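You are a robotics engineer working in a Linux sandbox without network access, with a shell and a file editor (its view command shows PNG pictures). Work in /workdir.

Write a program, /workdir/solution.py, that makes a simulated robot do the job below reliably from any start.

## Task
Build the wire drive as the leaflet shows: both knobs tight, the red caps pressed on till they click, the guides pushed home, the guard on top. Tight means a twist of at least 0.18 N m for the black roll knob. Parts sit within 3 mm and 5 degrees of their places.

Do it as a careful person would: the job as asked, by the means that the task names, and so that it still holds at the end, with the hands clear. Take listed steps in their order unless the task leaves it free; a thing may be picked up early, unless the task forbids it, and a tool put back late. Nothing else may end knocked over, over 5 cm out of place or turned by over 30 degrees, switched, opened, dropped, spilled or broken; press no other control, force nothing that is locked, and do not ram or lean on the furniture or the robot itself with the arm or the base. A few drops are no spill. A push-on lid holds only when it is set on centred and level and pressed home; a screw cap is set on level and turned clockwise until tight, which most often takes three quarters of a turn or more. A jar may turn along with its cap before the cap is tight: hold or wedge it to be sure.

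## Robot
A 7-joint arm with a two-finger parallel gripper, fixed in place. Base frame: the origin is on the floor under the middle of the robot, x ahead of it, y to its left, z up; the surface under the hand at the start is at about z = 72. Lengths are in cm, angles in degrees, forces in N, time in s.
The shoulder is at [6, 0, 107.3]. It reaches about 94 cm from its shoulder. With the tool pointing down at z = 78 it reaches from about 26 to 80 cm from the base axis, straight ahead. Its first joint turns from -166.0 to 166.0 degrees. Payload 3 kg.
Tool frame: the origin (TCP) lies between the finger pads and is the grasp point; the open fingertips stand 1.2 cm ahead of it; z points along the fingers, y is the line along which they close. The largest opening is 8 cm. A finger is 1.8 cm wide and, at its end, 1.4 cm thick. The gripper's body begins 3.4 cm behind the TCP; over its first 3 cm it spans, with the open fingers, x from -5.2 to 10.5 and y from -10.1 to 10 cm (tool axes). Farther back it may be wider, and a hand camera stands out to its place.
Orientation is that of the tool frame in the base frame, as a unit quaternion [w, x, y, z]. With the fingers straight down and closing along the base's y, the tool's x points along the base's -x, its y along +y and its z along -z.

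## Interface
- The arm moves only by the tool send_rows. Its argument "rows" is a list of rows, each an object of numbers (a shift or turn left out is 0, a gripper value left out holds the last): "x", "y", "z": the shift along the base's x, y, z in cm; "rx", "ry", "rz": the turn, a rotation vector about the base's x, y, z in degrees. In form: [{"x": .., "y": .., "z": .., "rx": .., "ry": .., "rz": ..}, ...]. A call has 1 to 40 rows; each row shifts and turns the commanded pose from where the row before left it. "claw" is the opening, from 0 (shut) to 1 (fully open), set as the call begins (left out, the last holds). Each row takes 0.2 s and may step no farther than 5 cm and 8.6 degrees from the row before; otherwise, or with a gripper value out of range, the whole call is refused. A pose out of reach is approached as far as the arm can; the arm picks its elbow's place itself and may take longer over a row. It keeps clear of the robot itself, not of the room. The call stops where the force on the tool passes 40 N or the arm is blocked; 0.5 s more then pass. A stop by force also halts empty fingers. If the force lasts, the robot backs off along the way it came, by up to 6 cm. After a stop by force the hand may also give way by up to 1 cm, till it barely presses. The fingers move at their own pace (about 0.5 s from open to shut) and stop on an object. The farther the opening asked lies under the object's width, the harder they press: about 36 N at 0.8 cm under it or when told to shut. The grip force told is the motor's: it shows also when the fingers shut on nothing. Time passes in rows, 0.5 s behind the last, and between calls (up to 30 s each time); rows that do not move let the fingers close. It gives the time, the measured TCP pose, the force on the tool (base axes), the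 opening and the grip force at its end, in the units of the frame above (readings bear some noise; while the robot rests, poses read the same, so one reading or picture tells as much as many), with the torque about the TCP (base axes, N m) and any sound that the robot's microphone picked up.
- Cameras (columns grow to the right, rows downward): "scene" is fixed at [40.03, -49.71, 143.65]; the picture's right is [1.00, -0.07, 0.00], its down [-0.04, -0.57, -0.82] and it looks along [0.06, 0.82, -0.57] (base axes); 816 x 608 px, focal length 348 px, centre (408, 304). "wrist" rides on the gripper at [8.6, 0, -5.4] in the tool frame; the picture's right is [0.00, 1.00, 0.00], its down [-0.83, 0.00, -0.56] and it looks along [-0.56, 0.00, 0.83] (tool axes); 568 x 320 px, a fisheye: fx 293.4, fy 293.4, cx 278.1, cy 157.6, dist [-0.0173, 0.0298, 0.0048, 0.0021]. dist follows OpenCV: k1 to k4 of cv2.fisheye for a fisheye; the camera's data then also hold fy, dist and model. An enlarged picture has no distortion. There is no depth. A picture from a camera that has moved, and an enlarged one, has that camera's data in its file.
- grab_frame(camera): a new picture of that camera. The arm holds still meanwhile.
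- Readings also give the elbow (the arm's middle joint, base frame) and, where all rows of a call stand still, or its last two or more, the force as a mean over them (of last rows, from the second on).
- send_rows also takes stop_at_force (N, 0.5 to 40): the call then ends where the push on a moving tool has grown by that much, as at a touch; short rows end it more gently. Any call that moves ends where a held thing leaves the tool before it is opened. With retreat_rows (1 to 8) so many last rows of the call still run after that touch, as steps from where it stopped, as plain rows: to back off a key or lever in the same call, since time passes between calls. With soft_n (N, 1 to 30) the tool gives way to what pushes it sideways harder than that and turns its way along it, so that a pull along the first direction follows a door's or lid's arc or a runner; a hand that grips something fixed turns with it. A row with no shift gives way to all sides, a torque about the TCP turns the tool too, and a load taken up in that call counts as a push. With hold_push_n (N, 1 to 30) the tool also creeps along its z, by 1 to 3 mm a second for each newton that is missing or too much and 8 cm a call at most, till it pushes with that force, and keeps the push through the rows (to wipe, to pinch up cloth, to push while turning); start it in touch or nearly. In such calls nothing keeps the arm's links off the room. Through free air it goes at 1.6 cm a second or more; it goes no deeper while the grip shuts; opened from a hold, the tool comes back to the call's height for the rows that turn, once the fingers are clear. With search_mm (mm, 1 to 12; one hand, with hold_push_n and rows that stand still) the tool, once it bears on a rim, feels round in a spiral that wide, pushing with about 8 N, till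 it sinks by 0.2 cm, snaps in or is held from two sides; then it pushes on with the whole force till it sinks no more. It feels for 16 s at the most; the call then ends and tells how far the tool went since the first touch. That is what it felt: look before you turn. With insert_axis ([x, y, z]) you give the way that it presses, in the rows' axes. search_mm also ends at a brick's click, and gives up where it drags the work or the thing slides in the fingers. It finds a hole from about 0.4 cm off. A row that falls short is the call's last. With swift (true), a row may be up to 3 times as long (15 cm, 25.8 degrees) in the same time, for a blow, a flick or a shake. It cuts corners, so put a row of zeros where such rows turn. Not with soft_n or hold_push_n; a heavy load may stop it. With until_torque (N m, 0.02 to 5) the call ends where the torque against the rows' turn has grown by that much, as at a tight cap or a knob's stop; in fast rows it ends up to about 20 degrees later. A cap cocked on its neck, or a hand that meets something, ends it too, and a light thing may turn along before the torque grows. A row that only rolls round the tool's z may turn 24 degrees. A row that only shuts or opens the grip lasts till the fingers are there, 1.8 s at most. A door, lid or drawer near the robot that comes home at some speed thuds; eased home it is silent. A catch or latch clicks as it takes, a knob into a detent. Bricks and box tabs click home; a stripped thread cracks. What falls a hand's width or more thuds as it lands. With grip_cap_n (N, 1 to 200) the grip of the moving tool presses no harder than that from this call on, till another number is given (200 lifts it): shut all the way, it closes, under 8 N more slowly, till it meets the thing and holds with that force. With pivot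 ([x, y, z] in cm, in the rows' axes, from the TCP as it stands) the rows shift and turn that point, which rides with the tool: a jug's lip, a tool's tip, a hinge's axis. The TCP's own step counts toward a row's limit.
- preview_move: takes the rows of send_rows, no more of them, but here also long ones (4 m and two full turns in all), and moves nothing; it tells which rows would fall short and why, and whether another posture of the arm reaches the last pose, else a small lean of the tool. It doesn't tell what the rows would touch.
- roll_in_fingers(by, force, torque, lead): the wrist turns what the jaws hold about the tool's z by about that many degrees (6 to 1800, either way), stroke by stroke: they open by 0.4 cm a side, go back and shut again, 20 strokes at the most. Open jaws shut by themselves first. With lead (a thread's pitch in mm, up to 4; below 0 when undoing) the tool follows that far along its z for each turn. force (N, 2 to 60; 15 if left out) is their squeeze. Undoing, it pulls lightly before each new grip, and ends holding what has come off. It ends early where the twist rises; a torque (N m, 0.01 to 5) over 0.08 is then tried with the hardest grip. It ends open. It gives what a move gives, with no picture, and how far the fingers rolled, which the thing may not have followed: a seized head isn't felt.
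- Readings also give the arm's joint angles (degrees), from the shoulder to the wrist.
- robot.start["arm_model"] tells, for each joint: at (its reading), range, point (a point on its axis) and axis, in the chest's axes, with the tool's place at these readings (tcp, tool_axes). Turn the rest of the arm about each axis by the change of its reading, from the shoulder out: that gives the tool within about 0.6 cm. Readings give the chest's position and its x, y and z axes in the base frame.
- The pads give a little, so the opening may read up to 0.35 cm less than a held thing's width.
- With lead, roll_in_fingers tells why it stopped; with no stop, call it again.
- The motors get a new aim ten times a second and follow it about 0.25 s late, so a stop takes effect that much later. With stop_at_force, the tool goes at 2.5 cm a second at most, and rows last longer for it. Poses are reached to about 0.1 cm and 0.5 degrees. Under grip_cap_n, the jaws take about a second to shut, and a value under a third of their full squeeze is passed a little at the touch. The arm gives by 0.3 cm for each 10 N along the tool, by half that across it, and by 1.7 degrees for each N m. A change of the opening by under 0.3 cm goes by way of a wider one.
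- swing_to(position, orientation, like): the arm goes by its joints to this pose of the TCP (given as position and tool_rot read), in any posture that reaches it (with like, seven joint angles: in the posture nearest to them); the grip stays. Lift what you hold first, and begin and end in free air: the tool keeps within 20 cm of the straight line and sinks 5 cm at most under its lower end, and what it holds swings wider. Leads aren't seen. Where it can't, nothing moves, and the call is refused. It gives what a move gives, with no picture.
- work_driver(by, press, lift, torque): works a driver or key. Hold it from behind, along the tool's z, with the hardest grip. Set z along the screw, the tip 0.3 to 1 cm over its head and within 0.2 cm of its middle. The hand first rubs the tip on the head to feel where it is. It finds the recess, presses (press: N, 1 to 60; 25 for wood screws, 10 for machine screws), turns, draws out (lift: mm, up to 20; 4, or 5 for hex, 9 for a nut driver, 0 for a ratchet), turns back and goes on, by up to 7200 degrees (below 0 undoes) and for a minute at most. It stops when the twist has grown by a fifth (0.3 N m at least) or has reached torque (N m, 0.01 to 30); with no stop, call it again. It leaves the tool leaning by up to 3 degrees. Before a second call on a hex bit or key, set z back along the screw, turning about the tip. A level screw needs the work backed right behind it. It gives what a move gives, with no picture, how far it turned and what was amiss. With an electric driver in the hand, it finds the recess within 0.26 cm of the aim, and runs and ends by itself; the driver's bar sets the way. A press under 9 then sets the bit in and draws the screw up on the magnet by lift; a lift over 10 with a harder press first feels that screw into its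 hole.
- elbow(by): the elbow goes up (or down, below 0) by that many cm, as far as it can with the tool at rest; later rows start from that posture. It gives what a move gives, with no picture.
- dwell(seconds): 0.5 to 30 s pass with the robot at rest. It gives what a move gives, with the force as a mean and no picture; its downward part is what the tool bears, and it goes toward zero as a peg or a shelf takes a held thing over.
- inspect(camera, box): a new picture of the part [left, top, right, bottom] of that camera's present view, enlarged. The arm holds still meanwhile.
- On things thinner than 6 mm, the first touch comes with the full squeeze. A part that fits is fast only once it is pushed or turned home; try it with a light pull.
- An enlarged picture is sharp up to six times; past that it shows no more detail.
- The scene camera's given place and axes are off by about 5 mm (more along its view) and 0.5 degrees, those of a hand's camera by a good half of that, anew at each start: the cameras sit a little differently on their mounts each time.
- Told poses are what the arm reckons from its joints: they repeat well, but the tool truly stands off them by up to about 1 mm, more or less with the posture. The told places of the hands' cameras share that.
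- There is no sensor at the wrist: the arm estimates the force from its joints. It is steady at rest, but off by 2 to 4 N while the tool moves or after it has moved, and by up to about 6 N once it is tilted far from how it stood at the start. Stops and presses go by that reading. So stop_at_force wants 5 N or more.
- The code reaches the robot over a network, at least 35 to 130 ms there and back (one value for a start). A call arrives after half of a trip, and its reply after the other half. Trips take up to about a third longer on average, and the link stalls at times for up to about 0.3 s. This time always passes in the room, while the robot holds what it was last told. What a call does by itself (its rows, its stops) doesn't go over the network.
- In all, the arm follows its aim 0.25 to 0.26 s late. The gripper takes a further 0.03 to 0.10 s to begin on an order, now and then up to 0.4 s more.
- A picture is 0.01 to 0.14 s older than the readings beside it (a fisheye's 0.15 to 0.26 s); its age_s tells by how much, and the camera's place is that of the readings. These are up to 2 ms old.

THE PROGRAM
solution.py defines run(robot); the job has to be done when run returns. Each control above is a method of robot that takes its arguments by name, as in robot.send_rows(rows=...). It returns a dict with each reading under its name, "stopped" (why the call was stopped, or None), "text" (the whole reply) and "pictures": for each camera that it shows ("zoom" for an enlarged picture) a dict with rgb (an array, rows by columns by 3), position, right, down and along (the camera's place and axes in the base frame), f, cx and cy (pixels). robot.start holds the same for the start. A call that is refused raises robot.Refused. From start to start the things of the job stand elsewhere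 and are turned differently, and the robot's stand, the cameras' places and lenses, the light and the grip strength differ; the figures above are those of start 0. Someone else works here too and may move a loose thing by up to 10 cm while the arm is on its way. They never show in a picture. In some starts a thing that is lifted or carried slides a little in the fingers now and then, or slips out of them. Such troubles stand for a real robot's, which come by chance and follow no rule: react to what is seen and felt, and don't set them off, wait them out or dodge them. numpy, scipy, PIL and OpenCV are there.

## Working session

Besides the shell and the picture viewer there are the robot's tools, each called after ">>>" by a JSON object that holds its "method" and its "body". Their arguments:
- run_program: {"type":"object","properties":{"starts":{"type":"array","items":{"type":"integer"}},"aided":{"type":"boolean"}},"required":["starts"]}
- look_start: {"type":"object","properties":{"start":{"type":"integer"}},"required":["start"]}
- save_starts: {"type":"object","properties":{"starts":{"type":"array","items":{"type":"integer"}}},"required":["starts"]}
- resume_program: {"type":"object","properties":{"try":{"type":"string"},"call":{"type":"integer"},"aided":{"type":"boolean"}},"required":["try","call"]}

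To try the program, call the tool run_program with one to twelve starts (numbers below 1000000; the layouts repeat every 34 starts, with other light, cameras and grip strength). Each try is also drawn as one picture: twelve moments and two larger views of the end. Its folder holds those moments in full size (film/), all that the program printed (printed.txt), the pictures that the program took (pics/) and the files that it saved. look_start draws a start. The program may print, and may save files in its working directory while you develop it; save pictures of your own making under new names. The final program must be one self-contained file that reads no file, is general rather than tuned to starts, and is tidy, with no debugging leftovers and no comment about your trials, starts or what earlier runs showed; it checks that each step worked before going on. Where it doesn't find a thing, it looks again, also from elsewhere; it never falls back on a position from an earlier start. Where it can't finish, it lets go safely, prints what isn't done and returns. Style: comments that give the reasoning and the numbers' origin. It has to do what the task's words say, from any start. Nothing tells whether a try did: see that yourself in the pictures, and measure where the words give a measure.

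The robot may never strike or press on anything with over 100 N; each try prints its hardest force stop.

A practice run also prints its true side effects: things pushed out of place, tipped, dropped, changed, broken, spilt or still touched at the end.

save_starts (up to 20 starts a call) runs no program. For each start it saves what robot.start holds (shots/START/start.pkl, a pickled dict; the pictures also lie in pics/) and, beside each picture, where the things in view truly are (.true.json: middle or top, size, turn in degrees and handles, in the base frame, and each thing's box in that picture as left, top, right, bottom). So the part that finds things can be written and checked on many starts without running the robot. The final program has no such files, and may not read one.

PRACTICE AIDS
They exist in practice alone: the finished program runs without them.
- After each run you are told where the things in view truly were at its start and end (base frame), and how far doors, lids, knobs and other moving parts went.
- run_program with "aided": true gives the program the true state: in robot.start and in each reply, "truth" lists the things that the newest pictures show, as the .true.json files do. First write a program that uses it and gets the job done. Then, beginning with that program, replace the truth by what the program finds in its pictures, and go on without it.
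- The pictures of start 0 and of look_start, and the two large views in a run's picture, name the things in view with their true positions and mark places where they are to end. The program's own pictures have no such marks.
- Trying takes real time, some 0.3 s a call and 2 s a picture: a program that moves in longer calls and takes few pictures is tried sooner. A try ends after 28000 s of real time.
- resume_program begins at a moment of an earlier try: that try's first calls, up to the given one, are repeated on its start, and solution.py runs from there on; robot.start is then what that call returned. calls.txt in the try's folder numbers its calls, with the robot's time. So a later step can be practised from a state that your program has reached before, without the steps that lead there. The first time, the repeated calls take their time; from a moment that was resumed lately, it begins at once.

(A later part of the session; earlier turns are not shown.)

```bash
cd /workdir; cat src/40_survey.py src/50_arm.py
```

```text
# ---------------------------------------------------------------------------
# Finding the large things
# ---------------------------------------------------------------------------

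BOARD_OFFSET = 22.0     # from the table's frame to either board


def table_colour(views):
    """The table fills most of a picture's pale, bright part."""
    pixels = np.vstack([view.rgb[::4, ::4].reshape(-1, 3) for view in views]).astype(float)
    pale = pixels.min(1) > 0.65 * pixels.max(1)
    return np.median(pixels[pale & (pixels.mean(1) >= np.median(pixels[pale].mean(1)))], 0)


def wood_map(view, white):
    """Takes in the amber guard, but not the yellow tray or the red cloth."""
    bright, red, yellow = tones(view, white)
    return ramp(yellow, 0.08, 0.2) * ramp(yellow, 1.1, 0.85) * ramp(red, 0.03, 0.12) * ramp(red - yellow, 0.2, 0.05) * ramp(bright, 0.2, 0.3)


def find_table(views):
    """A frame between the two boards, x from the roll board to the guard board. It is sought
    in a plan of 1 cm cells, as the place with wood at both boards and none around them."""
    ticks, wood = np.arange(-110, 111), 0
    cells = grid(ticks, ticks, [BOARD_TOP])
    for view in views:
        pixels = view.pixels(cells).reshape(len(ticks), -1, 2)
        wood = np.maximum(wood, sample(np.float32(wood_map(view, table_colour([view]))), pixels) * view.inside(pixels))
    options = []
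    for yaw in range(0, 360, 3):
        u, v, _ = abs(level([0, 0, 0], yaw).local(grid(np.arange(-38, 39), np.arange(-38, 39), [0]))).T.reshape(3, 77, 77)
        outside = np.maximum(abs(u - BOARD_OFFSET) - 8.5, v - 13.5)
        rating = cv2.filter2D(wood, -1, np.select([outside < 0, outside < 4], [1.0, -1.0]))
        rating = np.where(abs(wrap(heading(cells) - yaw - 90)) < 60, rating.ravel(), -1)      # y points away
        options.append((rating.max(), yaw, cells[rating.argmax()]))
    _, yaw, middle = max(options, key=lambda option: option[0])
    return level([*middle[:2], TABLE], yaw)


def find_shape(shape, around, reach, yaws, views, screens=Solid(), step=0.4, play=0.2):
    """Finds a level thing by its edges, within reach of a pose and turned from it by about one
    of the yaws. `play` is the doubt about its height, with which that about its tilt grows."""
    ticks = np.arange(-reach, reach + 0.01, step)
    shifts, guesses = grid(ticks, ticks, [0]), []
    for yaw in yaws:
        pose = spun(around, yaw)
        rating = sum(rate_shifts(shape, pose, view, shifts, 0.4 * step, screens) for view in views)
        guesses.append((rating.max(), pose.shifted(shifts[rating.argmax()])))
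    spread, reaches = [1, 1, play, 25 * play ** 2, 25 * play ** 2, 5], [1.5 * step, step, 0.3, 0.2, 0.12, 0.1]
    guesses.sort(key=lambda guess: -guess[0])
    return max((fit(shape, pose, views, spread, reaches, screens) for _, pose in guesses[:5]), key=lambda found: found[1])


def find_guard(around, reach, yaws, views, screens):
    """The guard may lie on its rails, on a board or on the table."""
    best = around, 0.0
    for height in (around.p[2], BOARD_TOP + 1.2, TABLE + 1.2):
        if best[1] < 0.6:
            found = find_shape(GUARD.shape, level([*around.p[:2], height], around.yaw), reach, yaws, views, screens, play=0.45)
            best = max(best, found, key=lambda found: found[1])
    return Part(GUARD, *best)


def find_leaflet(table, views):
    """Its eleven drawings are darker than the paper between them; its ruled lines then give the exact place."""
    drawings = np.vstack([grid((-15, -5, 5, 15), (14, 23), [0]), grid((-15, -2.5, 12.5), [5.2], [0])])
    paper = np.vstack([grid((-20, -10, 0, 10, 20), (12, 16, 21, 25), [0]), grid((-20, -10, 5, 20), (3, 7), [0])])
    shifts, guesses = grid(np.arange(-25, 25), np.arange(8, 40, 0.7), [0]) @ table.R.T, []
    shades = [cv2.GaussianBlur(np.log(view.smooth.mean(2)), (0, 0), 1.0 * view.scale(table(EY * 25))) for view in views]
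    masks = [np.float32(np.pad(1 - silhouette(view, view.hand)[1:-1, 1:-1], 1)) for view in views]
    for yaw in range(-30, 31, 3):
        sheet, rating = spun(table, yaw) * SHEET, 0
        for view, shade, mask in zip(views, shades, masks):
            means, counts = [], []
            for spots in (paper, drawings):
                pixels = view.shifted_pixels(sheet(spots), shifts)
                seen = sample(mask, pixels)
                means.append((sample(shade, pixels) * seen).sum(1) / (seen.sum(1) + 1e-6))
                counts.append(seen.mean(1))
            rating = rating + np.minimum(means[0] - means[1], 0.3) * np.minimum(*counts)
        guesses.append((rating.max(), spun(table, yaw).shifted(shifts[rating.argmax()])))
    return find_shape(LEAFLET, max(guesses, key=lambda guess: guess[0])[1], 3, range(-6, 7), views[1:], step=0.2)


def find_clutter(table, views, white, known):
    """Columns (x, y, top) on a 1 cm grid over the large things beside the boards, such as a bin or cloths.
    A place is free if any picture shows bare table or wood behind it."""
    u, v = np.arange(-56, 57), np.arange(-24, 36)
    columns = []
    bare = [np.float32(np.maximum(wood_map(view, white), colour_map(view, "table", white))) for view in views]
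    for height, top in ((1, 4.3), (5.5, 8.5)):
        points = table(grid(u, v, [height]))
        taken = known.distance(points) > 0.6
        for view, image in zip(views, bare):
            taken &= ~view.shows(points, known) | (sample(image, view.pixels(points[None]))[0] < 0.5)
        taken = taken.reshape(len(u), -1) & (abs(u) > BOARD_OFFSET + 6)[:, None]
        large = cv2.dilate(cv2.morphologyEx(np.uint8(taken), cv2.MORPH_OPEN, disc(3)), disc(1))
        columns.append(points[(large.ravel() > 0) & (known.distance(points) > 0.6)] + EZ * (top - height))
    return np.vstack(columns)


# ---------------------------------------------------------------------------
# The arm
# ---------------------------------------------------------------------------

DOWN = np.diag([-1.0, 1.0, -1.0])      # fingers down, the camera looking towards +x
ROW_SHIFT, ROW_TURN, ROW_ROLL, MAX_ROWS = 4.5, 8.3, 23, 40    # just inside the limits of send_rows
FULL_OPENING = 8.0


def tool_axes(yaw, pitch=0.0):
    """Fingers down and the camera looking along yaw; pitch > 0 lifts the camera."""
    return about(EZ, yaw) @ about(EY, pitch) @ DOWN


def tool_yaw(R):
    return heading(R[..., 1]) - 90


class Kinematics:
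    """What the arm reaches with its elbow up. The sizes are those of robot.start["arm_model"]."""
    UPPER, FORE = 32.66, 39.28      # shoulder to elbow, elbow to wrist
    CRANK = 12.1                    # angle between the forearm's axis and the line to the elbow
    ASIDE, AHEAD = 8.8, 20.7        # from the wrist to the TCP, across and along the tool
    SPAN = 24.0, 71.3               # shoulder to wrist, with the elbow a little inside its limits

    def __init__(self, start):
        chest = Pose(start["chest position"], np.array(start["chest axes"]).T)
        self.shoulder = chest(start["arm_model"]["point"][1])

    def bearing(self, point):
        return heading(point - self.shoulder)

    def radius(self, point):
        return np.linalg.norm((point - self.shoulder)[..., :2], axis=-1)

    def solve(self, poses):
        """Whether the poses are in easy reach, the wrist's places, and the last joint's turn from its middle."""
        z = poses.axis
        hinge = unit(np.cross(EZ, poses.p - self.shoulder))     # the sixth joint's axis
        for _ in range(6):
            offset = unit(np.cross(z, hinge))
            wrist = poses.p - self.AHEAD * z - self.ASIDE * offset
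            span = np.linalg.norm(wrist - self.shoulder, axis=-1)
            side = unit(np.cross(EZ, wrist - self.shoulder))
            cosine = (span ** 2 + self.FORE ** 2 - self.UPPER ** 2) / (2 * span * self.FORE)
            dip = np.arccos(np.clip(cosine, -1, 1))[..., None] + np.radians(self.CRANK)
            straight = unit(wrist - self.shoulder)
            forearm = np.cos(dip) * straight + np.sin(dip) * np.cross(side, straight)
            # With tool and forearm nearly in line the arm swings its elbow instead of its wrist.
            across = np.cross(forearm, z)
            hinge = unit(across * np.sign(dot(across, side) + 0.1)[..., None] + 0.15 * side)
        bend = np.degrees(np.arctan2(dot(forearm, offset), dot(forearm, z)))
        roll = wrap(np.degrees(np.arctan2(dot(offset, poses.R[..., 1]), -dot(offset, poses.R[..., 0]))) + 45)
        most_roll = np.interp(angle_between(forearm, z), [10, 35], [100, 152])     # the joint allows 164
        ok = (span > self.SPAN[0]) & (span < self.SPAN[1]) & (bend > -24) & (abs(roll) < most_roll)
        return ok, wrist, roll

    def twist(self, pose):
        """The tool's yaw, unwrapped so that the last joint stays within its range."""
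        rough = self.bearing(pose.p) + 45 - self.solve(pose)[2]
        return rough + wrap(tool_yaw(pose.R) - rough)


class Arm:
    """Sends the rows, and keeps the latest readings and the commanded pose."""

    def __init__(self, robot):
        self.robot = robot
        self.joints = Kinematics(robot.start)
        self.read(robot.start)
        self.aim = self.pose
        self.lens = View(robot.start["pictures"]["wrist"]).within(self.pose)
        self.heard = ""

    def read(self, reply):
        w, x, y, z = reply["tool_rot"]
        self.pose = Pose(reply["position"], Rotation.from_quat([x, y, z, w]).as_matrix())
        self.force = np.array(reply.get("mean force", reply["wrist_force"]))
        self.opening = reply["opening"]
        self.reply = reply

    def call(self, control, aim=None, **arguments):
        """Runs a control. Rows count from the commanded pose, which is `aim` if all went
        as sent. Otherwise it is reckoned from the measured pose and the arm's give."""
        self.read(getattr(self.robot, control)(**arguments))
        self.heard += str(self.reply.get("heard", ""))
        give = self.pose.R @ (self.force @ self.pose.R * [0.015, 0.015, 0.03])
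        felt = self.pose.shifted(-give if np.linalg.norm(self.force) > 3.5 else 0)
        if aim is None or self.reply["stopped"] or np.linalg.norm(aim.p - felt.p) > 0.3:
            self.aim = felt
        else:
            # Joint friction scatters single readings, so they are only blended in.
            self.aim = Pose(aim.p + 0.2 * (felt.p - aim.p), turn(0.2 * turn_vector(felt.R @ aim.R.T)) @ aim.R)
        return self.reply

    def blend(self, a, b, share):
        """The pose that share of the way from a to b, turning the way the last joint allows."""
        yaw_a, yaw_b = self.joints.twist(a), self.joints.twist(b)
        lean_a = about(EZ, -yaw_a) @ a.R
        lean = turn_vector(about(EZ, -yaw_b) @ b.R @ lean_a.T)
        R = about(EZ, yaw_a + share * (yaw_b - yaw_a)) @ about(lean, share) @ lean_a
        return Pose(a.p + np.multiply.outer(share, b.p - a.p), R)

    def between(self, a, b, step, step_turn):
        """Poses from a to b, one for each row."""
        R = self.blend(a, b, np.linspace(0, 1, 11)).R
        turned = 10 * np.linalg.norm(turn_vector(R[1:] @ R[:-1].swapaxes(1, 2)), axis=1).max()
        n = int(np.ceil(max(np.linalg.norm(b.p - a.p) / step, turned / step_turn)))
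        return list(self.blend(a, b, np.arange(1, n + 1) / n))

    def rows(self, poses):
        steps = [np.r_[b.p - a.p, turn_vector(b.R @ a.R.T)] for a, b in zip([self.aim] + poses, poses)]
        return [dict(zip(("x", "y", "z", "rx", "ry", "rz"), step.tolist())) for step in steps]

    def path(self, start, goals, step=ROW_SHIFT, step_turn=ROW_TURN):
        """One pose for each row. It waits a row at each corner, which the arm would cut."""
        poses = []
        for a, b in zip([start, *goals], goals):
            if not alike(a, b, 0.002, 0.02):
                poses += poses[-1:] + self.between(a, b, step, step_turn)
        return poses or [goals[-1]]

    def move(self, *goals, step=ROW_SHIFT, settle=0, **options):
        """Goes through the goals in straight lines. True unless it was stopped."""
        return self.follow(self.path(self.aim, goals, step) + [goals[-1]] * settle, **options)

    def follow(self, poses, **options):
        rows = self.rows(poses)
        for i in range(0, len(rows), MAX_ROWS):
            if self.call("send_rows", poses[i:i + MAX_ROWS][-1], rows=rows[i:i + MAX_ROWS], **options)["stopped"]:
                return False
        return True

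    def trim(self, goal, point, axis):
        """Joint friction leaves the tool up to 1 mm off. This aims further till, seen along
        the axis, the point of the tool is where the goal has it."""
        for _ in range(4):
            miss = goal(point) - self.pose(point)
            miss -= axis * (miss @ axis)
            if np.linalg.norm(miss) < 0.025:
                break
            self.move(self.aim.shifted(miss))

    def roll(self, angle, sink=0.0):
        """Turns the upright tool about itself, which may go in longer rows than other turns."""
        n = int(np.ceil(abs(angle) / ROW_ROLL))
        aim = Pose(self.aim.p - EZ * sink, about(EZ, angle) @ self.aim.R)
        return not self.call("send_rows", aim, rows=[{"rz": angle / n, "z": -sink / n}] * n)["stopped"]

    def set_opening(self, width, **options):
        claw = float(np.clip(width / FULL_OPENING, 0, 1))
        self.call("send_rows", self.aim, rows=[{}], claw=claw, **options)
        return self.opening

    @property
    def hand(self):
        return (fingers(self.opening) + Solid(PALM.pieces[:1])).placed(self.pose)

    def calibrate(self):
        """The camera sits up to 0.8 cm off its told place. The pads, which it always sees, say how."""
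        view, pads = self.picture(self.pose(EZ * 0.3), 6.5).within(self.pose), pad_edges(self.opening)
        view.hand = Solid()
        shifts = grid(*[np.arange(-0.96, 0.97, 0.08)] * 3)
        rough = Pose(shifts[rate_shifts(pads, Pose(), view, shifts, 0.06).argmax()])
        found, agreement = fit(pads, rough, [view], [1, 1, 1, 0, 0, 0], [0.2, 0.12, 0.06, 0.05])
        self.lens.camera = found.inverse() * self.lens.camera
        return agreement

    def picture(self, point, radius):
        """An enlarged wrist picture of what lies within `radius` of the point."""
        target = self.pose.local(point)
        half = max(self.lens.f * np.arctan(radius / np.linalg.norm(target - self.lens.eye)), self.lens.size[0] / 12)
        middle = np.clip(self.lens.pixels(target), 20, self.lens.size - 20)
        # The box has to stay within the frame; the enlargement is square about its middle.
        half = np.minimum(half, np.minimum(middle, self.lens.size - middle))
        reply = self.robot.inspect(camera="wrist", box=np.r_[middle - half, middle + half].tolist())
        # The camera's told place strays by 1 mm from the told tool, to which it is in truth fixed.
        return View(reply["pictures"]["zoom"], self.pose * self.lens.camera, self.hand)


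def alike(a, b, distance, angle):
    return np.linalg.norm(a.p - b.p) < distance and np.linalg.norm(turn_vector(a.R @ b.R.T)) < angle
```

```bash
cd /workdir; cat src/55_plan.py
```

```text
# ---------------------------------------------------------------------------
# Planning: where the hand fits
# ---------------------------------------------------------------------------

TABLE_TOP = box((-300, 300), (-300, 300), (TABLE - 5, TABLE), 1000)
PICK_PLAY, RELEASE_PLAY = 0.9, 0.35      # how much wider than the part the jaws open
LOOK_HEIGHT = 5.0                        # of the last look above a grasp
MOST_LEAN = 53                           # beyond this the palm meets the table
PAD_MIDDLE = 0.38                        # along the tool's z
DETOUR = 30                              # a cost above that of any direct way


class Bench:
    """What is known to be on the table."""

    def __init__(self):
        self.table = None       # a frame along the table, half-way between the boards
        self.housing = None
        self.boards = Solid()
        self.leaflet = Solid()
        self.clutter = np.zeros((0, 3))     # columns: x, y, top
        self.loose = []         # parts as last seen; some may turn out to be none
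        self.done = []          # seats that hold their parts

    @property
    def fitted(self):
        return union(seat.kind.shape.solid.placed(self.housing * seat.pose) for seat in self.done)

    @property
    def drive(self):
        return HOUSING.solid.placed(self.housing) + self.fitted

    def wanted(self, kind):
        return sum(seat.kind is kind and seat not in self.done for seat in SEATS)

    def likeliest(self, kind):
        return sorted((part for part in self.loose if part.kind is kind), key=lambda part: -part.score)

    def believed(self):
        return [part for kind in LOOSE_KINDS + [GUARD] for i, part in enumerate(self.likeliest(kind))
                if i < self.wanted(kind) or part.score > 0.7]

    def obstacles(self, but=None):
        """All that the hand has to keep off. Of the part that it is about to take, that is only the guard's plate."""
        spared = Solid(but.solid.pieces[:1]) if but and but.kind is GUARD else Solid()
        parts = union(part.solid for part in self.believed() if part is not but)
        return self.boards + self.drive + self.leaflet + parts + spared

    def note(self, found, overrule):
        """Takes in new sightings. Of two at one place it keeps the surer, or with `overrule` the new one."""
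        for new in found:
            rivals = [old for old in self.loose if np.linalg.norm(old.pose.p - new.pose.p) < 1.6]
            if overrule or all(old.score < new.score for old in rivals):
                self.loose = [old for old in self.loose if old not in rivals] + [new]


class Relief:
    """The heights of the things on the table, as maps in which their outlines have grown by several margins.
    What clears such a map also has a free way straight up."""
    CELL = 0.1
    MARGINS = 0.1, 0.2, 0.3, 0.6, 1.2

    def __init__(self, solid, columns):
        extent = np.vstack([solid.wire, columns])
        self.corner = extent[:, :2].min(0) - 2
        heights = np.full(self.cells(extent.max(0) + 2), TABLE, np.float32)
        np.maximum.at(heights, tuple(self.cells(columns).T), columns[:, 2])
        heights = cv2.dilate(heights, disc(0.7 / self.CELL))
        for planes, wire in solid.pieces:
            cells = self.cells(wire)
            low, high = cells.min(0), cells.max(0) + 1
            covered = np.zeros(high - low, np.uint8)
            cv2.fillConvexPoly(covered, cv2.convexHull((cells - low)[:, ::-1].astype(np.int32)), 1)
            cells = np.argwhere(covered) + low
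            roofs = planes[planes[:, 2] > 0.1]
            tops = -((self.corner + self.CELL * cells) @ roofs[:, :2].T + roofs[:, 3]) / roofs[:, 2]
            heights[tuple(cells.T)] = np.maximum(heights[tuple(cells.T)], tops.min(1))
        self.maps = {margin: cv2.dilate(heights, disc(round(margin / self.CELL))) for margin in self.MARGINS}
        self.size = np.array(heights.shape)

    def cells(self, points):
        return ((points[..., :2] - self.corner) / self.CELL + 0.5).astype(int)

    def headroom(self, points, *margins):
        """For each margin, the least height above the things of each set of points."""
        cells = np.clip(self.cells(points), 0, self.size - 1)
        index = cells[..., 0] * self.size[1] + cells[..., 1]
        return np.array([(points[..., 2] - self.maps[margin].take(index)).min(-1) for margin in margins])


@dataclass(eq=False)
class Hold:
    """A part in the fingers: its pose in the tool frame and its width there."""
    kind: Kind
    pose: Pose
    width: float

    @property
    def solid(self):
        return self.kind.shape.solid.placed(self.pose)

    @property
    def key(self):
        """Alike for holds that differ only by a spin that doesn't change the part."""
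        spin = heading(self.pose.R[1]) % self.kind.period if self.kind.period >= 60 else 0
        return (*np.round(self.pose.p, 1), *np.round(self.pose.axis * 20), round(spin / 5), self.width)


@dataclass(eq=False)
class Plan:
    """A pose for the tool, and the hold with which it takes or lets go there."""
    cost: float
    tool: Pose = None
    hold: Hold = None

    def __lt__(self, other):
        return self.cost < other.cost

    def __bool__(self):
        return bool(np.isfinite(self.cost))

    @property
    def part(self):
        return self.tool * self.hold.pose


class Planner:
    """Chooses poses of the hand that are within reach and clear of the things around.
    Its methods rate whole arrays of poses; an infinite cost rules a pose out."""

    def __init__(self, arm, obstacles, clutter=np.zeros((0, 3))):
        self.arm, self.obstacles, self.relief = arm, obstacles + TABLE_TOP, Relief(obstacles, clutter)

    def effort(self, poses, *shifts):
        """A small cost for leaning and for turning the wrist towards its limits. The arm has to
        reach each pose with its wrist clear, and also the pose moved by each of the shifts."""
        ok, wrist, roll = self.arm.joints.solve(poses)
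        for shift in shifts:
            ok &= self.arm.joints.solve(poses.shifted(shift))[0]
        lean, cant = angle_between(poses.axis, -EZ), abs(poses.R[:, 2, 1])
        ok &= (lean < MOST_LEAN) & (cant < 0.4)
        if ok.any():
            ok[ok] = self.obstacles.distance(wrist[ok]) > 8
        return np.where(ok, lean_cost(lean) + 8 * cant + abs(roll) / 450 + np.maximum(0, abs(roll) - 130) / 10, np.inf)

    def crowding(self, poses, costs, opening, lifts=np.zeros(1)):
        """Adds a cost for coming near things, with a column for each of the lifts."""
        costs, fit = np.add.outer(costs, 0 * lifts), np.isfinite(costs)
        room = np.vstack([self.relief.headroom(poses[fit](finger_skin(opening)), 0.1, 0.2, 0.3, 0.6),
                          self.relief.headroom(poses[fit](PALM_SKIN), 0.3, 0.6, 1.2)])
        needs = np.array([0.12, 0.1, 0.1, 0.1, 0.2, 0.3, 0.8])[:, None, None]
        prices = np.array([np.inf, 2.0, 1.0, 0.3, np.inf, 0.8, 0.3])[:, None, None]
        costs[fit] += np.where(room[..., None] + lifts < needs, prices, 0).sum(0)
        return costs

    def hidden(self, points, poses):
        """The share of the points that the camera would not see from each pose."""
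        points = points[self.relief.headroom(points[:, None], 0.1)[0] > 0]
        sights = poses(self.arm.lens.eye)[:, None, None] - points[:, None]
        rays = points[:, None] + np.linspace(0.02, 1, 40)[:, None] * sights
        return (self.relief.headroom(rays, 0.1)[0] < 0).sum(1) / max(1, len(points))

    def viewpoint(self, point, distances, yaw, pitches=(0, 15, -15, 30, -30)):
        """A pose from which the camera looks freely at the point, its yaw near the one asked."""
        distance, pitch, aside = grid(distances, pitches, np.arange(-180, 180, 30)).T
        R = tool_axes(yaw + aside, pitch)
        poses = Pose(point - (R @ self.arm.lens.camera(np.outer(distance, EZ))[..., None])[..., 0], R)
        costs = self.effort(poses) - lean_cost(abs(pitch))
        costs += (distance - distances[0]) / 4 + abs(pitch - pitches[0]) / 15 + abs(aside) / 90
        costs += 12 * self.hidden(point + np.vstack([ring(r, 0.8, 8)[:, :3] for r in (1.0, 2.5)]), poses)
        costs[self.relief.headroom(poses(np.vstack([PALM_SKIN, finger_skin(FULL_OPENING)])), 1.2)[0] < 1.5] = np.inf
        return Plan(costs.min(), poses[costs.argmin()])

    def route(self, goal, load):
        """Corners of a low, free way to the goal: up, across in an arch, and down again."""
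        start, joints = self.arm.aim, self.arm.joints
        moving = np.vstack([PALM_SKIN, finger_skin(self.arm.opening), finger_skin(0), load])

        def eased(pose):
            """The pose moved to a distance from the shoulder at which any lean is in reach."""
            radius = joints.radius(pose.p)
            return pose.shifted((pose.p - joints.shoulder) * [1, 1, 0] * (np.clip(radius, 48, 62) / radius - 1))

        middle = eased(self.arm.blend(eased(start), eased(goal), 0.5))
        options = []
        for via in ([], [middle], [eased(start)], [eased(goal)], [eased(start), middle, eased(goal)]):
            poses = stacked([start] + self.arm.path(start, [*via, goal], 1.5, 3))
            lifts = np.maximum(0, 1.2 - self.relief.headroom(poses(moving), 1.2)[0])
            bends = [0] + [i for i in range(1, len(lifts)) if any(alike(poses[i], pose, 0.01, 0.1) for pose in [*via, goal])]
            corners = sorted(set(arch(lifts) + bends))
            poses = poses.shifted(np.outer(np.interp(np.arange(len(lifts)), arch(lifts), lifts[arch(lifts)]), EZ))
            options.append(((~joints.solve(poses)[0]).sum(), len(options), [poses[i] for i in corners] + [goal]))
            if not options[-1][0]:
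                break
        return min(options)[2]

    # Taking and putting

    def grasps(self, part):
        """Ways to take a part, the best first. The jaws always close across its axis."""
        kind = part.kind
        spin, pitch = grid(np.arange(0, 360, {BLOCK: 90, DRIVE_ROLL: 5}.get(kind, 10)), np.arange(-175, 181, 5)).T
        R = tool_axes(spin, pitch)
        hands = Pose(EZ * kind.grip - PAD_MIDDLE * R[..., 2], R)
        widths = np.where((kind is BLOCK) & (spin % 180 > 0), 2 * BLOCK_SPANS[0][1], kind.width)
        ends = [part.pose, part.pose * Pose(R=about(EX, 180))][:1 + kind.reversible]
        lifts = np.array([0, 0.2, 0.35, 0.5, 0.65, 0.8])        # taking it with the pads' ends leaves more room
        plans = []
        for pose in (end for end in ends if not kind.reversible or end.axis[2] > -0.3):
            tools = pose * hands
            costs = self.effort(tools, EZ * LOOK_HEIGHT, EZ * 2 * LOOK_HEIGHT)
            fit = np.isfinite(costs)
            costs[fit] += 3 * self.hidden(pose(0.7 * kind.outline[::6]) + EZ * 0.6, tools[fit].shifted(EZ * LOOK_HEIGHT))
            for width in set(widths):
                table = self.crowding(tools, np.where(widths == width, costs, np.inf), width + PICK_PLAY, lifts)
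                table[PAD_MIDDLE - np.outer(tools.axis[:, 2], lifts) > 1.05] = np.inf
                for i, j in np.argwhere(np.isfinite(table)):
                    tool = tools[i].shifted(EZ * lifts[j])
                    plans.append(Plan(table[i, j] + 2.5 * lifts[j] ** 2, tool, Hold(kind, tool.inverse() * pose, width)))
        return sorted(plans)

    def pick(self, part, seat, housing):
        """The grasp from which the part goes best into its seat. Failing that, one from which it can
        be put down upright, or on its side, to be taken anew; each such step down costs a DETOUR."""
        grasps = self.grasps(part)
        for rank, tilt in enumerate([None, *part.kind.rests]):
            best, known = Plan(np.inf), {}
            for grasp in grasps:
                if grasp.cost > best.cost - 0.3:
                    break
                hold, key = grasp.hold, grasp.hold.key
                if key not in known:
                    known[key] = self.leans(hold, tilt)[0].min() if rank else self.seating(hold, seat, housing).cost
                best = min(best, Plan(grasp.cost + known[key], grasp.tool, hold))
            if best:
                return Plan(best.cost + DETOUR * rank, best.tool, best.hold)
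        return Plan(np.inf)

    def seating(self, hold, seat, housing):
        """The best pose of the hand for letting go of the part in its seat."""
        kind, goal = hold.kind, housing * seat.pose
        # A knob has to sit on the wrist's own axis to be screwed on; the others may be a little askew.
        if kind not in (*GUIDES, GUARD) and angle_between(hold.pose.axis, -EZ) > (4 if kind is KNOB else 26):
            return Plan(np.inf)
        tools = spun(goal, np.arange(0, 360, kind.period if kind.period >= 60 else 2.5)) * hold.pose.inverse()
        entry = (seat.run + 0.5) * goal.axis
        drops = np.linspace(0, seat.drop, 7)
        costs = self.effort(tools, entry, entry + EZ * LOOK_HEIGHT)
        if kind is KNOB:        # the first stroke should be a long one, for the thread to catch
            costs += np.maximum(0, self.arm.joints.solve(tools)[2] + 70) / 40
        costs = self.crowding(tools, costs, hold.width + RELEASE_PLAY, drops) + 2 * drops
        i, j = np.unravel_index(costs.argmin(), costs.shape)
        return Plan(costs[i, j], tools[i].shifted(EZ * drops[j]), hold)

    def pressing(self, seat, housing):
        """The best pose and opening of the empty hand in which it touches the part's outer end, with the
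        part home: from above with its tips, astride the shaft if there is one, or a guide with their side."""
        home, yaws = housing * seat.pose, np.arange(0, 360, 180 if seat.kind in GUIDES else 5)
        R = tool_axes(housing.yaw + yaws)
        touch = R[..., 2] * 0.6 - home.axis * 0.9 if seat.kind in GUIDES else R[..., 2] * 1.2
        tools, opening = Pose(home(EZ * seat.kind.half_height) - touch, R), 1.8 if seat.drop else 0.0
        costs = self.crowding(tools.shifted(0.1 * home.axis), self.effort(tools, EZ * LOOK_HEIGHT), opening)[:, 0]
        costs += abs(wrap(tool_yaw(R) - tool_yaw(self.arm.aim.R))) / 90
        return Plan(costs.min(), tools[costs.argmin()]), opening

    def sweep(self, tool):
        """How far the upright hand can turn about itself from this pose: clockwise (below 0) and back."""
        limits = []
        for sign in (-1, 1):
            angles = sign * np.arange(0, 300, 5)
            free = self.relief.headroom((level(np.tile(tool.p, (60, 1)), angles) * Pose(R=tool.R))(PALM_SKIN), 0.6)[0] > 0.2
            free &= sign * (angles - self.arm.joints.solve(tool)[2]) < 140
            limits.append(angles[max(0, np.argmin(free) - 1)])
        return limits

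    def leans(self, hold, tilt):
        """Costs and poses of the hand that put the part on a bare table at the origin, to settle at that tilt."""
        tools = Pose(np.zeros((35, 3)), tool_axes(0, np.arange(-51, 52, 3)))
        lowest = [tools(points)[..., 2].min(1) for points in (hold.solid.wire, finger_skin(0), PALM.wire)]
        height = np.max([0.08 - lowest[0], 0.15 - lowest[1], 0.3 - lowest[2]], 0)
        fall = height + lowest[0]
        off = abs(angle_between((tools * hold.pose).axis, EZ) - tilt) / hold.kind.steady
        costs = 4 * off ** 2 + 6 * fall + lean_cost(angle_between(tools.axis, -EZ))
        return np.where((off <= 1) & (fall < 0.4), costs, np.inf), tools.shifted(np.outer(height, EZ) - tools(hold.pose.p) * [1, 1, 0])

    def clearings(self, table):
        """Flat, free spots on the table and the boards, the roomiest first."""
        spots = table(grid(np.arange(-30, 30.1, 1.5), np.arange(-12, 15.1, 1.5), [0]))
        spots[:, 2] -= self.relief.headroom(spots[:, None], 0.1)[0]

        def rises(radius, margin):
            return -self.relief.headroom((spots[:, None] + ring(radius, 0, 24)[:, :3])[:, :, None], margin)[0]

        flat = (spots[:, 2] < BOARD_TOP + 0.1) & (abs(np.hstack([rises(r, 0.3) for r in (0.7, 1.4, 2.1)])).max(1) < 0.05)
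        crowded = sum(np.clip(rises(radius, 1.2).max(1) / radius, 0, 1) for radius in (2.4, 4, 6, 9))
        costs = crowded + abs(self.arm.joints.radius(spots) - 56) / 16
        chosen = []
        for spot in spots[flat][np.argsort(costs[flat])]:
            if all(np.linalg.norm(spot - other) > 4 for other in chosen):
                chosen.append(spot)
        return np.array(chosen[:12]).reshape(-1, 3)

    def restings(self, hold, tilt, table):
        """Plans for putting the part down at that tilt, the best first; one for each spot and quarter turn."""
        costs, tools = self.leans(hold, tilt)
        lean, spots = tools[costs.argmin()], self.clearings(table)
        if not np.isfinite(costs.min()) or not len(spots):
            return []
        spot, yaw = grid(np.arange(len(spots)), np.arange(0, 360, 15)).T
        tools = level(spots[spot], yaw) * lean
        costs = self.effort(tools, EZ * LOOK_HEIGHT, EZ * 2 * LOOK_HEIGHT) + 0.15 * spot
        costs = self.crowding(tools, costs, hold.width + 2 * PICK_PLAY).reshape(-1, 6)
        best = [Plan(row.min(), tools[6 * i + row.argmin()], hold) for i, row in enumerate(costs)]
        return sorted(filter(None, best))


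def lean_cost(angle):
    return angle / 50 + (angle / 45) ** 2


def arch(heights):
    """The indices at which a string stretched over the heights rests on them."""
    corners = [0]
    while corners[-1] < len(heights) - 1:
        rest = heights[corners[-1] + 1:] - heights[corners[-1]]
        slopes = rest / np.arange(1, len(rest) + 1)
        corners.append(len(heights) - 1 - int(np.argmax(slopes[::-1] > slopes.max() - 0.02)))
    return corners
```

```bash
cd /workdir; cat src/60_look.py src/70_build.py
```

```text
# ---------------------------------------------------------------------------
# Getting about and looking
# ---------------------------------------------------------------------------

COLOURS = sorted({kind.colour for kind in LOOSE_KINDS})
SURE = 0.5      # share of a thing's edges that a picture has to bear out; right fits give 0.6 to 0.9


class Setback(Exception):
    """An attempt has gone wrong in a way that a new one may mend."""


class Scout:
    """Moves the hand about the bench and keeps track of what is where."""

    def __init__(self, robot):
        self.arm = Arm(robot)
        self.bench = Bench()
        self.white = None       # the table's colour in the wrist camera
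        self.hold = None
        self.surveys = 0

    def planner(self, but=None):
        return Planner(self.arm, self.bench.obstacles(but), self.bench.clutter)

    def check_grip(self):
        if self.hold and abs(self.arm.opening - self.hold.width) > 0.45:
            raise Setback("it slipped in the fingers")

    def go(self, *goals, **options):
        """A move through free air."""
        arrived = self.arm.move(*goals, **options) and alike(self.arm.pose, goals[-1], 0.8, 4)
        self.check_grip()
        if not arrived:
            raise Setback("the hand did not get there")

    def travel(self, planner, goal, **options):
        load = self.hold.solid.wire if self.hold else np.zeros((0, 3))
        self.go(*planner.route(goal, load), settle=1, **options)

    def approach(self, goal, force=8, step=0.5):
        """A slow move that ends at a touch. Gives how far it is from the goal."""
        self.arm.move(goal, step=step, stop_at_force=force)
        self.check_grip()
        return np.linalg.norm(goal.p - self.arm.pose.p)

    def view_from(self, planner, point, radius, distances, yaw=None, **options):
        """A picture of the surroundings of a point, from the best place at one of the distances."""
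        place = planner.viewpoint(point, distances, self.arm.joints.bearing(point) if yaw is None else yaw, **options)
        if not place:
            raise Setback("there is no place to look from")
        self.travel(planner, place.tool, **({} if self.hold else {"claw": 1.0}))
        return self.arm.picture(point, radius)

    def survey(self):
        """Finds everything in six pictures from above the leaflet's height. Each new survey looks from another side."""
        bench, robot = self.bench, self.arm.robot
        fixed_views = [View(robot.grab_frame(camera=name)["pictures"][name]) for name in ("scene", "wrist")]
        table = bench.table or find_table(fixed_views)
        unknown = Planner(self.arm, box((-45, 45), (-20, 45), (0, LEAFLET_HEIGHT), 5).placed(table))
        yaw = table.yaw + 90 + (0, 35, -35)[self.surveys % 3]
        self.surveys += 1
        spots = table([(-22, -7, 0), (-22, 10, 0), (0, 10, 0), (0, -7, 0), (23, -7, 0), (23, 10, 0)])
        views = [self.view_from(unknown, spot, 24, [37, 40, 44], yaw, pitches=(20, 10, 0, -10)) for spot in spots]
        self.white = table_colour(views)
        bench.table = table = find_table(fixed_views[:1] + views)

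        raised = table.shifted(EZ * (BOARD_TOP - TABLE))
        roll_board, a = find_shape(ROLL_BOARD, raised * Pose(-EX * BOARD_OFFSET), 6, range(-16, 17, 2), views[:2])
        guard_board, b = find_shape(GUARD_BOARD, raised * Pose(EX * BOARD_OFFSET), 6, range(-16, 17, 2), views[4:])
        leaflet, c = find_leaflet(table, fixed_views[:1] + [views[i] for i in (1, 2, 5)])
        housing, d = find_shape(HOUSING, table.shifted(EZ * (PLATE_TOP - TABLE)), 14, range(0, 360, 6), views[2:3],
                                step=0.5)
        if min(a, b, c, d) < 0.45:
            raise Setback("the boards, the leaflet and the housing were not all found")
        bench.boards = ROLL_BOARD.solid.placed(roll_board) + GUARD_BOARD.solid.placed(guard_board)
        bench.leaflet, bench.housing = LEAFLET.solid.placed(leaflet), housing

        guard = find_guard(guard_board * Pose([0, 7, 2.0]), 12, range(0, 180, 4), views[4:], bench.drive)
        bench.loose = [guard] if guard.score > SURE else []
        bench.clutter = find_clutter(table, views, self.white, bench.obstacles())
        for view in views:
            bench.note(self.sightings(view, COLOURS, on_drive=self.surveys > 1), overrule=False)
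        # Parts that lie right beside the clutter were taken for some of it.
        parts = union(part.solid for part in bench.believed())
        bench.clutter = bench.clutter[parts.distance(bench.clutter * [1, 1, 0] + EZ * BOARD_TOP) > 1]

    def sightings(self, view, colours, wanted=lambda point: True, on_drive=False):
        """The loose parts in a view. The drive is searched only on demand, as its own details pass for parts."""
        bench = self.bench
        guard = union(part.solid for part in bench.likeliest(GUARD))
        drive, fitted = bench.drive, bench.fitted

        def possible(point):
            u, v, _ = bench.table.local(point)
            return abs(u) < 46 and -27 < v < 34 and wanted(point) and (on_drive or drive.distance(point)[0] > 0.15)

        finder = Finder(view, self.white, TABLE_TOP + bench.boards + drive, bench.leaflet + guard)
        return [part for part in finder.parts(colours, possible) if fitted.distance(part.pose.p)[0] > 0.3]

    def update(self, view, on_drive=False):
        """Brings the list of loose parts up to date. One that the view should show and doesn't loses credit."""
        bench = self.bench
        for part in bench.loose:
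            if part.kind is not GUARD and view.shows(part.pose(part.kind.outline) + EZ, bench.drive, 10).all():
                part.score /= 2
        bench.note(self.sightings(view, COLOURS, on_drive=on_drive), overrule=True)
        bench.loose = [part for part in bench.loose if part.score > 0.15]

    def look_at(self, part):
        """The part as a picture from here shows it, if it is still about there."""
        view = self.arm.picture(part.pose.p, max(4.0, part.kind.reach + 1))
        if part.kind is GUARD:
            found = find_guard(part.pose, 2.4, range(-9, 10, 3), [view], self.bench.drive)
            return found if found.score > SURE else None
        found = self.sightings(view, [part.kind.colour], lambda point: np.linalg.norm((point - part.pose.p)[:2]) < 4.5, True)
        found = [other for other in found if other.kind is part.kind and np.linalg.norm(other.pose.p - part.pose.p) < 2]
        return max(found, key=lambda other: other.score, default=None)

    def visit(self, part):
        """Takes a close look at a part and its neighbours, and a wide one if it isn't there. Gives it as seen."""
        bench, point = self.bench, part.pose.p
        on_drive = bench.drive.distance(point)[0] < 2.5
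        if part.kind is GUARD:
            view = self.view_from(self.planner(), point, 20, [32, 37])
            bench.loose.remove(part)
            found = find_guard(part.pose, 12, range(0, 180, 4), [view], bench.drive)
            bench.loose += [found] * (found.score > SURE)
        else:
            self.update(self.view_from(self.planner(), point, 6.5, [19, 23, 28]), on_drive)
        for seen in bench.likeliest(part.kind):
            if seen is not part and seen.score > 0.4 and np.linalg.norm(seen.pose.p - point) < (17 if part.kind is GUARD else 2):
                return seen
        bench.loose = [other for other in bench.loose if other is not part]
        if part.score > 0.2:
            self.update(self.view_from(self.planner(), point, 16, [31, 36]), on_drive)
        return None

    def measure_housing(self, view):
        """Corrects the housing's pose, also after it has been pushed a little. True if the view shows it."""
        bench = self.bench
        screens = bench.fitted + (self.hold.solid.placed(self.arm.pose) if self.hold else Solid())
        ticks = np.arange(-0.48, 0.49, 0.08)
        shifts = grid(ticks, ticks, ticks[3:-3])
        pose = bench.housing.shifted(shifts[rate_shifts(HOUSING, bench.housing, view, shifts, 0.05, screens).argmax()])
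        spread, reaches = [0.2, 0.2, 0.2, 0.15, 0.15, 0.5], [0.15, 0.1, 0.06, 0.04, 0.04]
        pose, agreement = fit(HOUSING, pose, [view], spread, reaches, screens)
        if agreement < SURE:
            pose = find_shape(HOUSING, bench.housing, 2.4, range(-12, 13, 2), [view], screens, step=0.2)[0]
            pose, agreement = fit(HOUSING, pose, [view], spread, reaches, screens)
        if agreement > 0.45:
            bench.housing = pose
        return agreement > 0.45

    def find_housing(self):
        """Looks for the housing from high above, for when it is no longer where it was."""
        bench = self.bench
        view = self.view_from(self.planner(), bench.housing.p, 20, [34, 38])
        pose, agreement = find_shape(HOUSING, level([*bench.housing.p[:2], PLATE_TOP], bench.housing.yaw), 13,
                                     range(-90, 91, 5), [view], step=0.5)
        if agreement < 0.4:
            raise Setback("the housing is not to be seen")
        bench.housing = pose


# ---------------------------------------------------------------------------
# Handling parts
# ---------------------------------------------------------------------------

class Handler(Scout):
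    """Takes parts and puts them down."""

    def measure_hold(self, view):
        """Finds how the part really sits between the pads, which leave it free along x and z and about y."""
        hold, view = self.hold, view.within(self.arm.pose)
        kind, ticks = hold.kind, np.arange(-0.8, 0.81, 0.08)
        shifts = grid(ticks, [0], ticks)
        guesses = []
        for tilt in (0, -8, 8, -16, 16):
            pose = Pose(hold.pose.p, turn(EY * tilt) @ hold.pose.R)
            rating = rate_shifts(kind.shape, pose, view, shifts, 0.05) - 0.04 * np.linalg.norm(shifts, axis=1)
            guesses.append((rating.max(), pose.shifted(shifts[rating.argmax()])))
        starts = [hold.pose] + [pose for _, pose in sorted(guesses, key=lambda guess: -guess[0])[:2]]
        spins = (0, 15, 30) if kind is KNOB else (0,)
        fits = [fit(kind.shape, spun(start, spin), [view], [0.2, 0.05, 0.2, 3, 5, 5], [0.15, 0.1, 0.06, 0.04, 0.03])
                for start in starts for spin in spins]
        pose, agreement = max(fits, key=lambda found: found[1])
        if agreement > 0.4:
            hold.pose = matched(hold.pose, pose, kind)
        return agreement

    def choose(self, seat):
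        """A part for the seat that has just been seen, the grasp for it, and the planner that found that."""
        bench, blocked = self.bench, []
        for _ in range(6):
            parts = [part for part in bench.likeliest(seat.kind) if part not in blocked]
            if not parts or blocked and len(blocked) == bench.wanted(seat.kind):
                break
            part = self.visit(parts[0])
            # The clutter's outline and height are upper bounds. They are eased if they leave no way.
            for ease in (0, 1.5, 3, 5) if part else ():
                apart = np.linalg.norm((bench.clutter - part.pose.p)[:, :2], axis=1)
                planner = Planner(self.arm, bench.obstacles(part), (bench.clutter - EZ * ease)[apart > ease])
                grasp = planner.pick(part, seat, bench.housing)
                if grasp:
                    return planner, part, grasp
            blocked += filter(None, [part])
        self.survey()
        raise Setback("the hand cannot get at it" if blocked else "it was not found")

    def take(self, planner, part, grasp):
        arm, hold = self.arm, grasp.hold
        above = grasp.tool.shifted(EZ * LOOK_HEIGHT)
        self.travel(planner, above, claw=(hold.width + PICK_PLAY) / FULL_OPENING)
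        seen = self.look_at(part)
        if seen is None:
            raise Setback("it is no longer there")
        now = matched(grasp.part, seen.pose, part.kind)
        pose = now * hold.pose.inverse()
        self.go(pose.shifted(EZ * (LOOK_HEIGHT - 1.2)))
        if self.approach(pose) > 0.3:
            raise Setback("the fingers met something")
        hold.pose = arm.pose.inverse() * now
        hold.pose.p[1] = -(hold.pose.R @ (EZ * part.kind.grip))[1]
        if abs(arm.set_opening(0) - hold.width) > 0.4:
            arm.set_opening(hold.width + PICK_PLAY)
            raise Setback("the fingers missed it")
        self.hold = hold
        self.bench.loose.remove(part)
        self.go(arm.aim.shifted(EZ * 2), step=1.0)
        self.go(above, settle=1)
        self.measure_hold(arm.picture(arm.pose(hold.pose.p), part.kind.reach + 1))

    def release(self):
        self.arm.set_opening(self.hold.width + RELEASE_PLAY)
        self.hold = None

    def let_go(self):
        """Frees the fingers of whatever they hold, however it sits, just above a free spot."""
        arm, kind = self.arm, self.hold.kind
        if arm.opening > 0.2:
            self.hold = Hold(kind, self.hold.pose, arm.opening)
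            planner = self.planner()
            spot = min(planner.clearings(self.bench.table)[:4], key=lambda spot: np.linalg.norm(spot - arm.pose.p))
            tools = Pose(np.tile(spot + EZ * 1.4, (24, 1)), tool_axes(np.arange(0, 360, 15)))
            tool = tools[planner.crowding(tools, planner.effort(tools), arm.opening + PICK_PLAY).argmin()]
            self.travel(planner, tool.shifted(EZ * LOOK_HEIGHT))
            self.approach(tool, force=6)
            arm.set_opening(arm.opening + PICK_PLAY)
        self.hold = None
        # It lies somewhere under the hand.
        self.bench.loose.append(Part(kind, Pose([*arm.pose.p[:2], BOARD_TOP]), 1.0))

    def put_down(self, planner, seat):
        """Sets the held part down where, and the way up, it can best be taken anew."""
        arm, hold, best = self.arm, self.hold, Plan(np.inf)
        for rank, tilt in enumerate(hold.kind.rests):
            for plan in planner.restings(hold, tilt, self.bench.table)[:16]:
                if best.cost > DETOUR * rank + 10:
                    next_time = planner.pick(settled(plan, tilt), seat, self.bench.housing)
                    best = min(best, Plan(plan.cost + next_time.cost, plan.tool, hold))
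            if best:
                break
        else:
            raise Setback("there is no place to put it down")
        above = best.tool.shifted(EZ * LOOK_HEIGHT)
        self.travel(planner, above)
        self.go(best.tool.shifted(EZ * 1.5))
        self.approach(best.tool, step=0.3)
        self.release()
        arm.set_opening(hold.width + 2 * PICK_PLAY)
        self.bench.loose.append(settled(best, tilt))
        self.go(above, step=2)


def settled(plan, tilt):
    """The part as it will lie once it is let go."""
    kind, pose = plan.hold.kind, plan.part
    axis = {0: EZ, 90: unit(pose.axis * [1, 1, 0]), 180: -EZ}[tilt]
    rest = Pose(pose.p, shortest_turn(pose.axis, axis) @ pose.R)
    was, now = (at(kind.shape.solid.wire)[:, 2].min() for at in (pose, rest))
    return Part(kind, rest.shifted(EZ * (was - now - 0.1)))


def matched(old, new, kind):
    """The new pose of a part, with its end and spin as near the old ones as its symmetry allows."""
    axis = new.axis * (np.sign(new.axis @ old.axis) if kind.reversible else 1)
    pose = Pose(new.p, shortest_turn(old.axis, axis) @ old.R)
    return spun(pose, wrap(heading(new.R[:, 0] @ pose.R), kind.period)) if kind.period >= 60 else pose
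```

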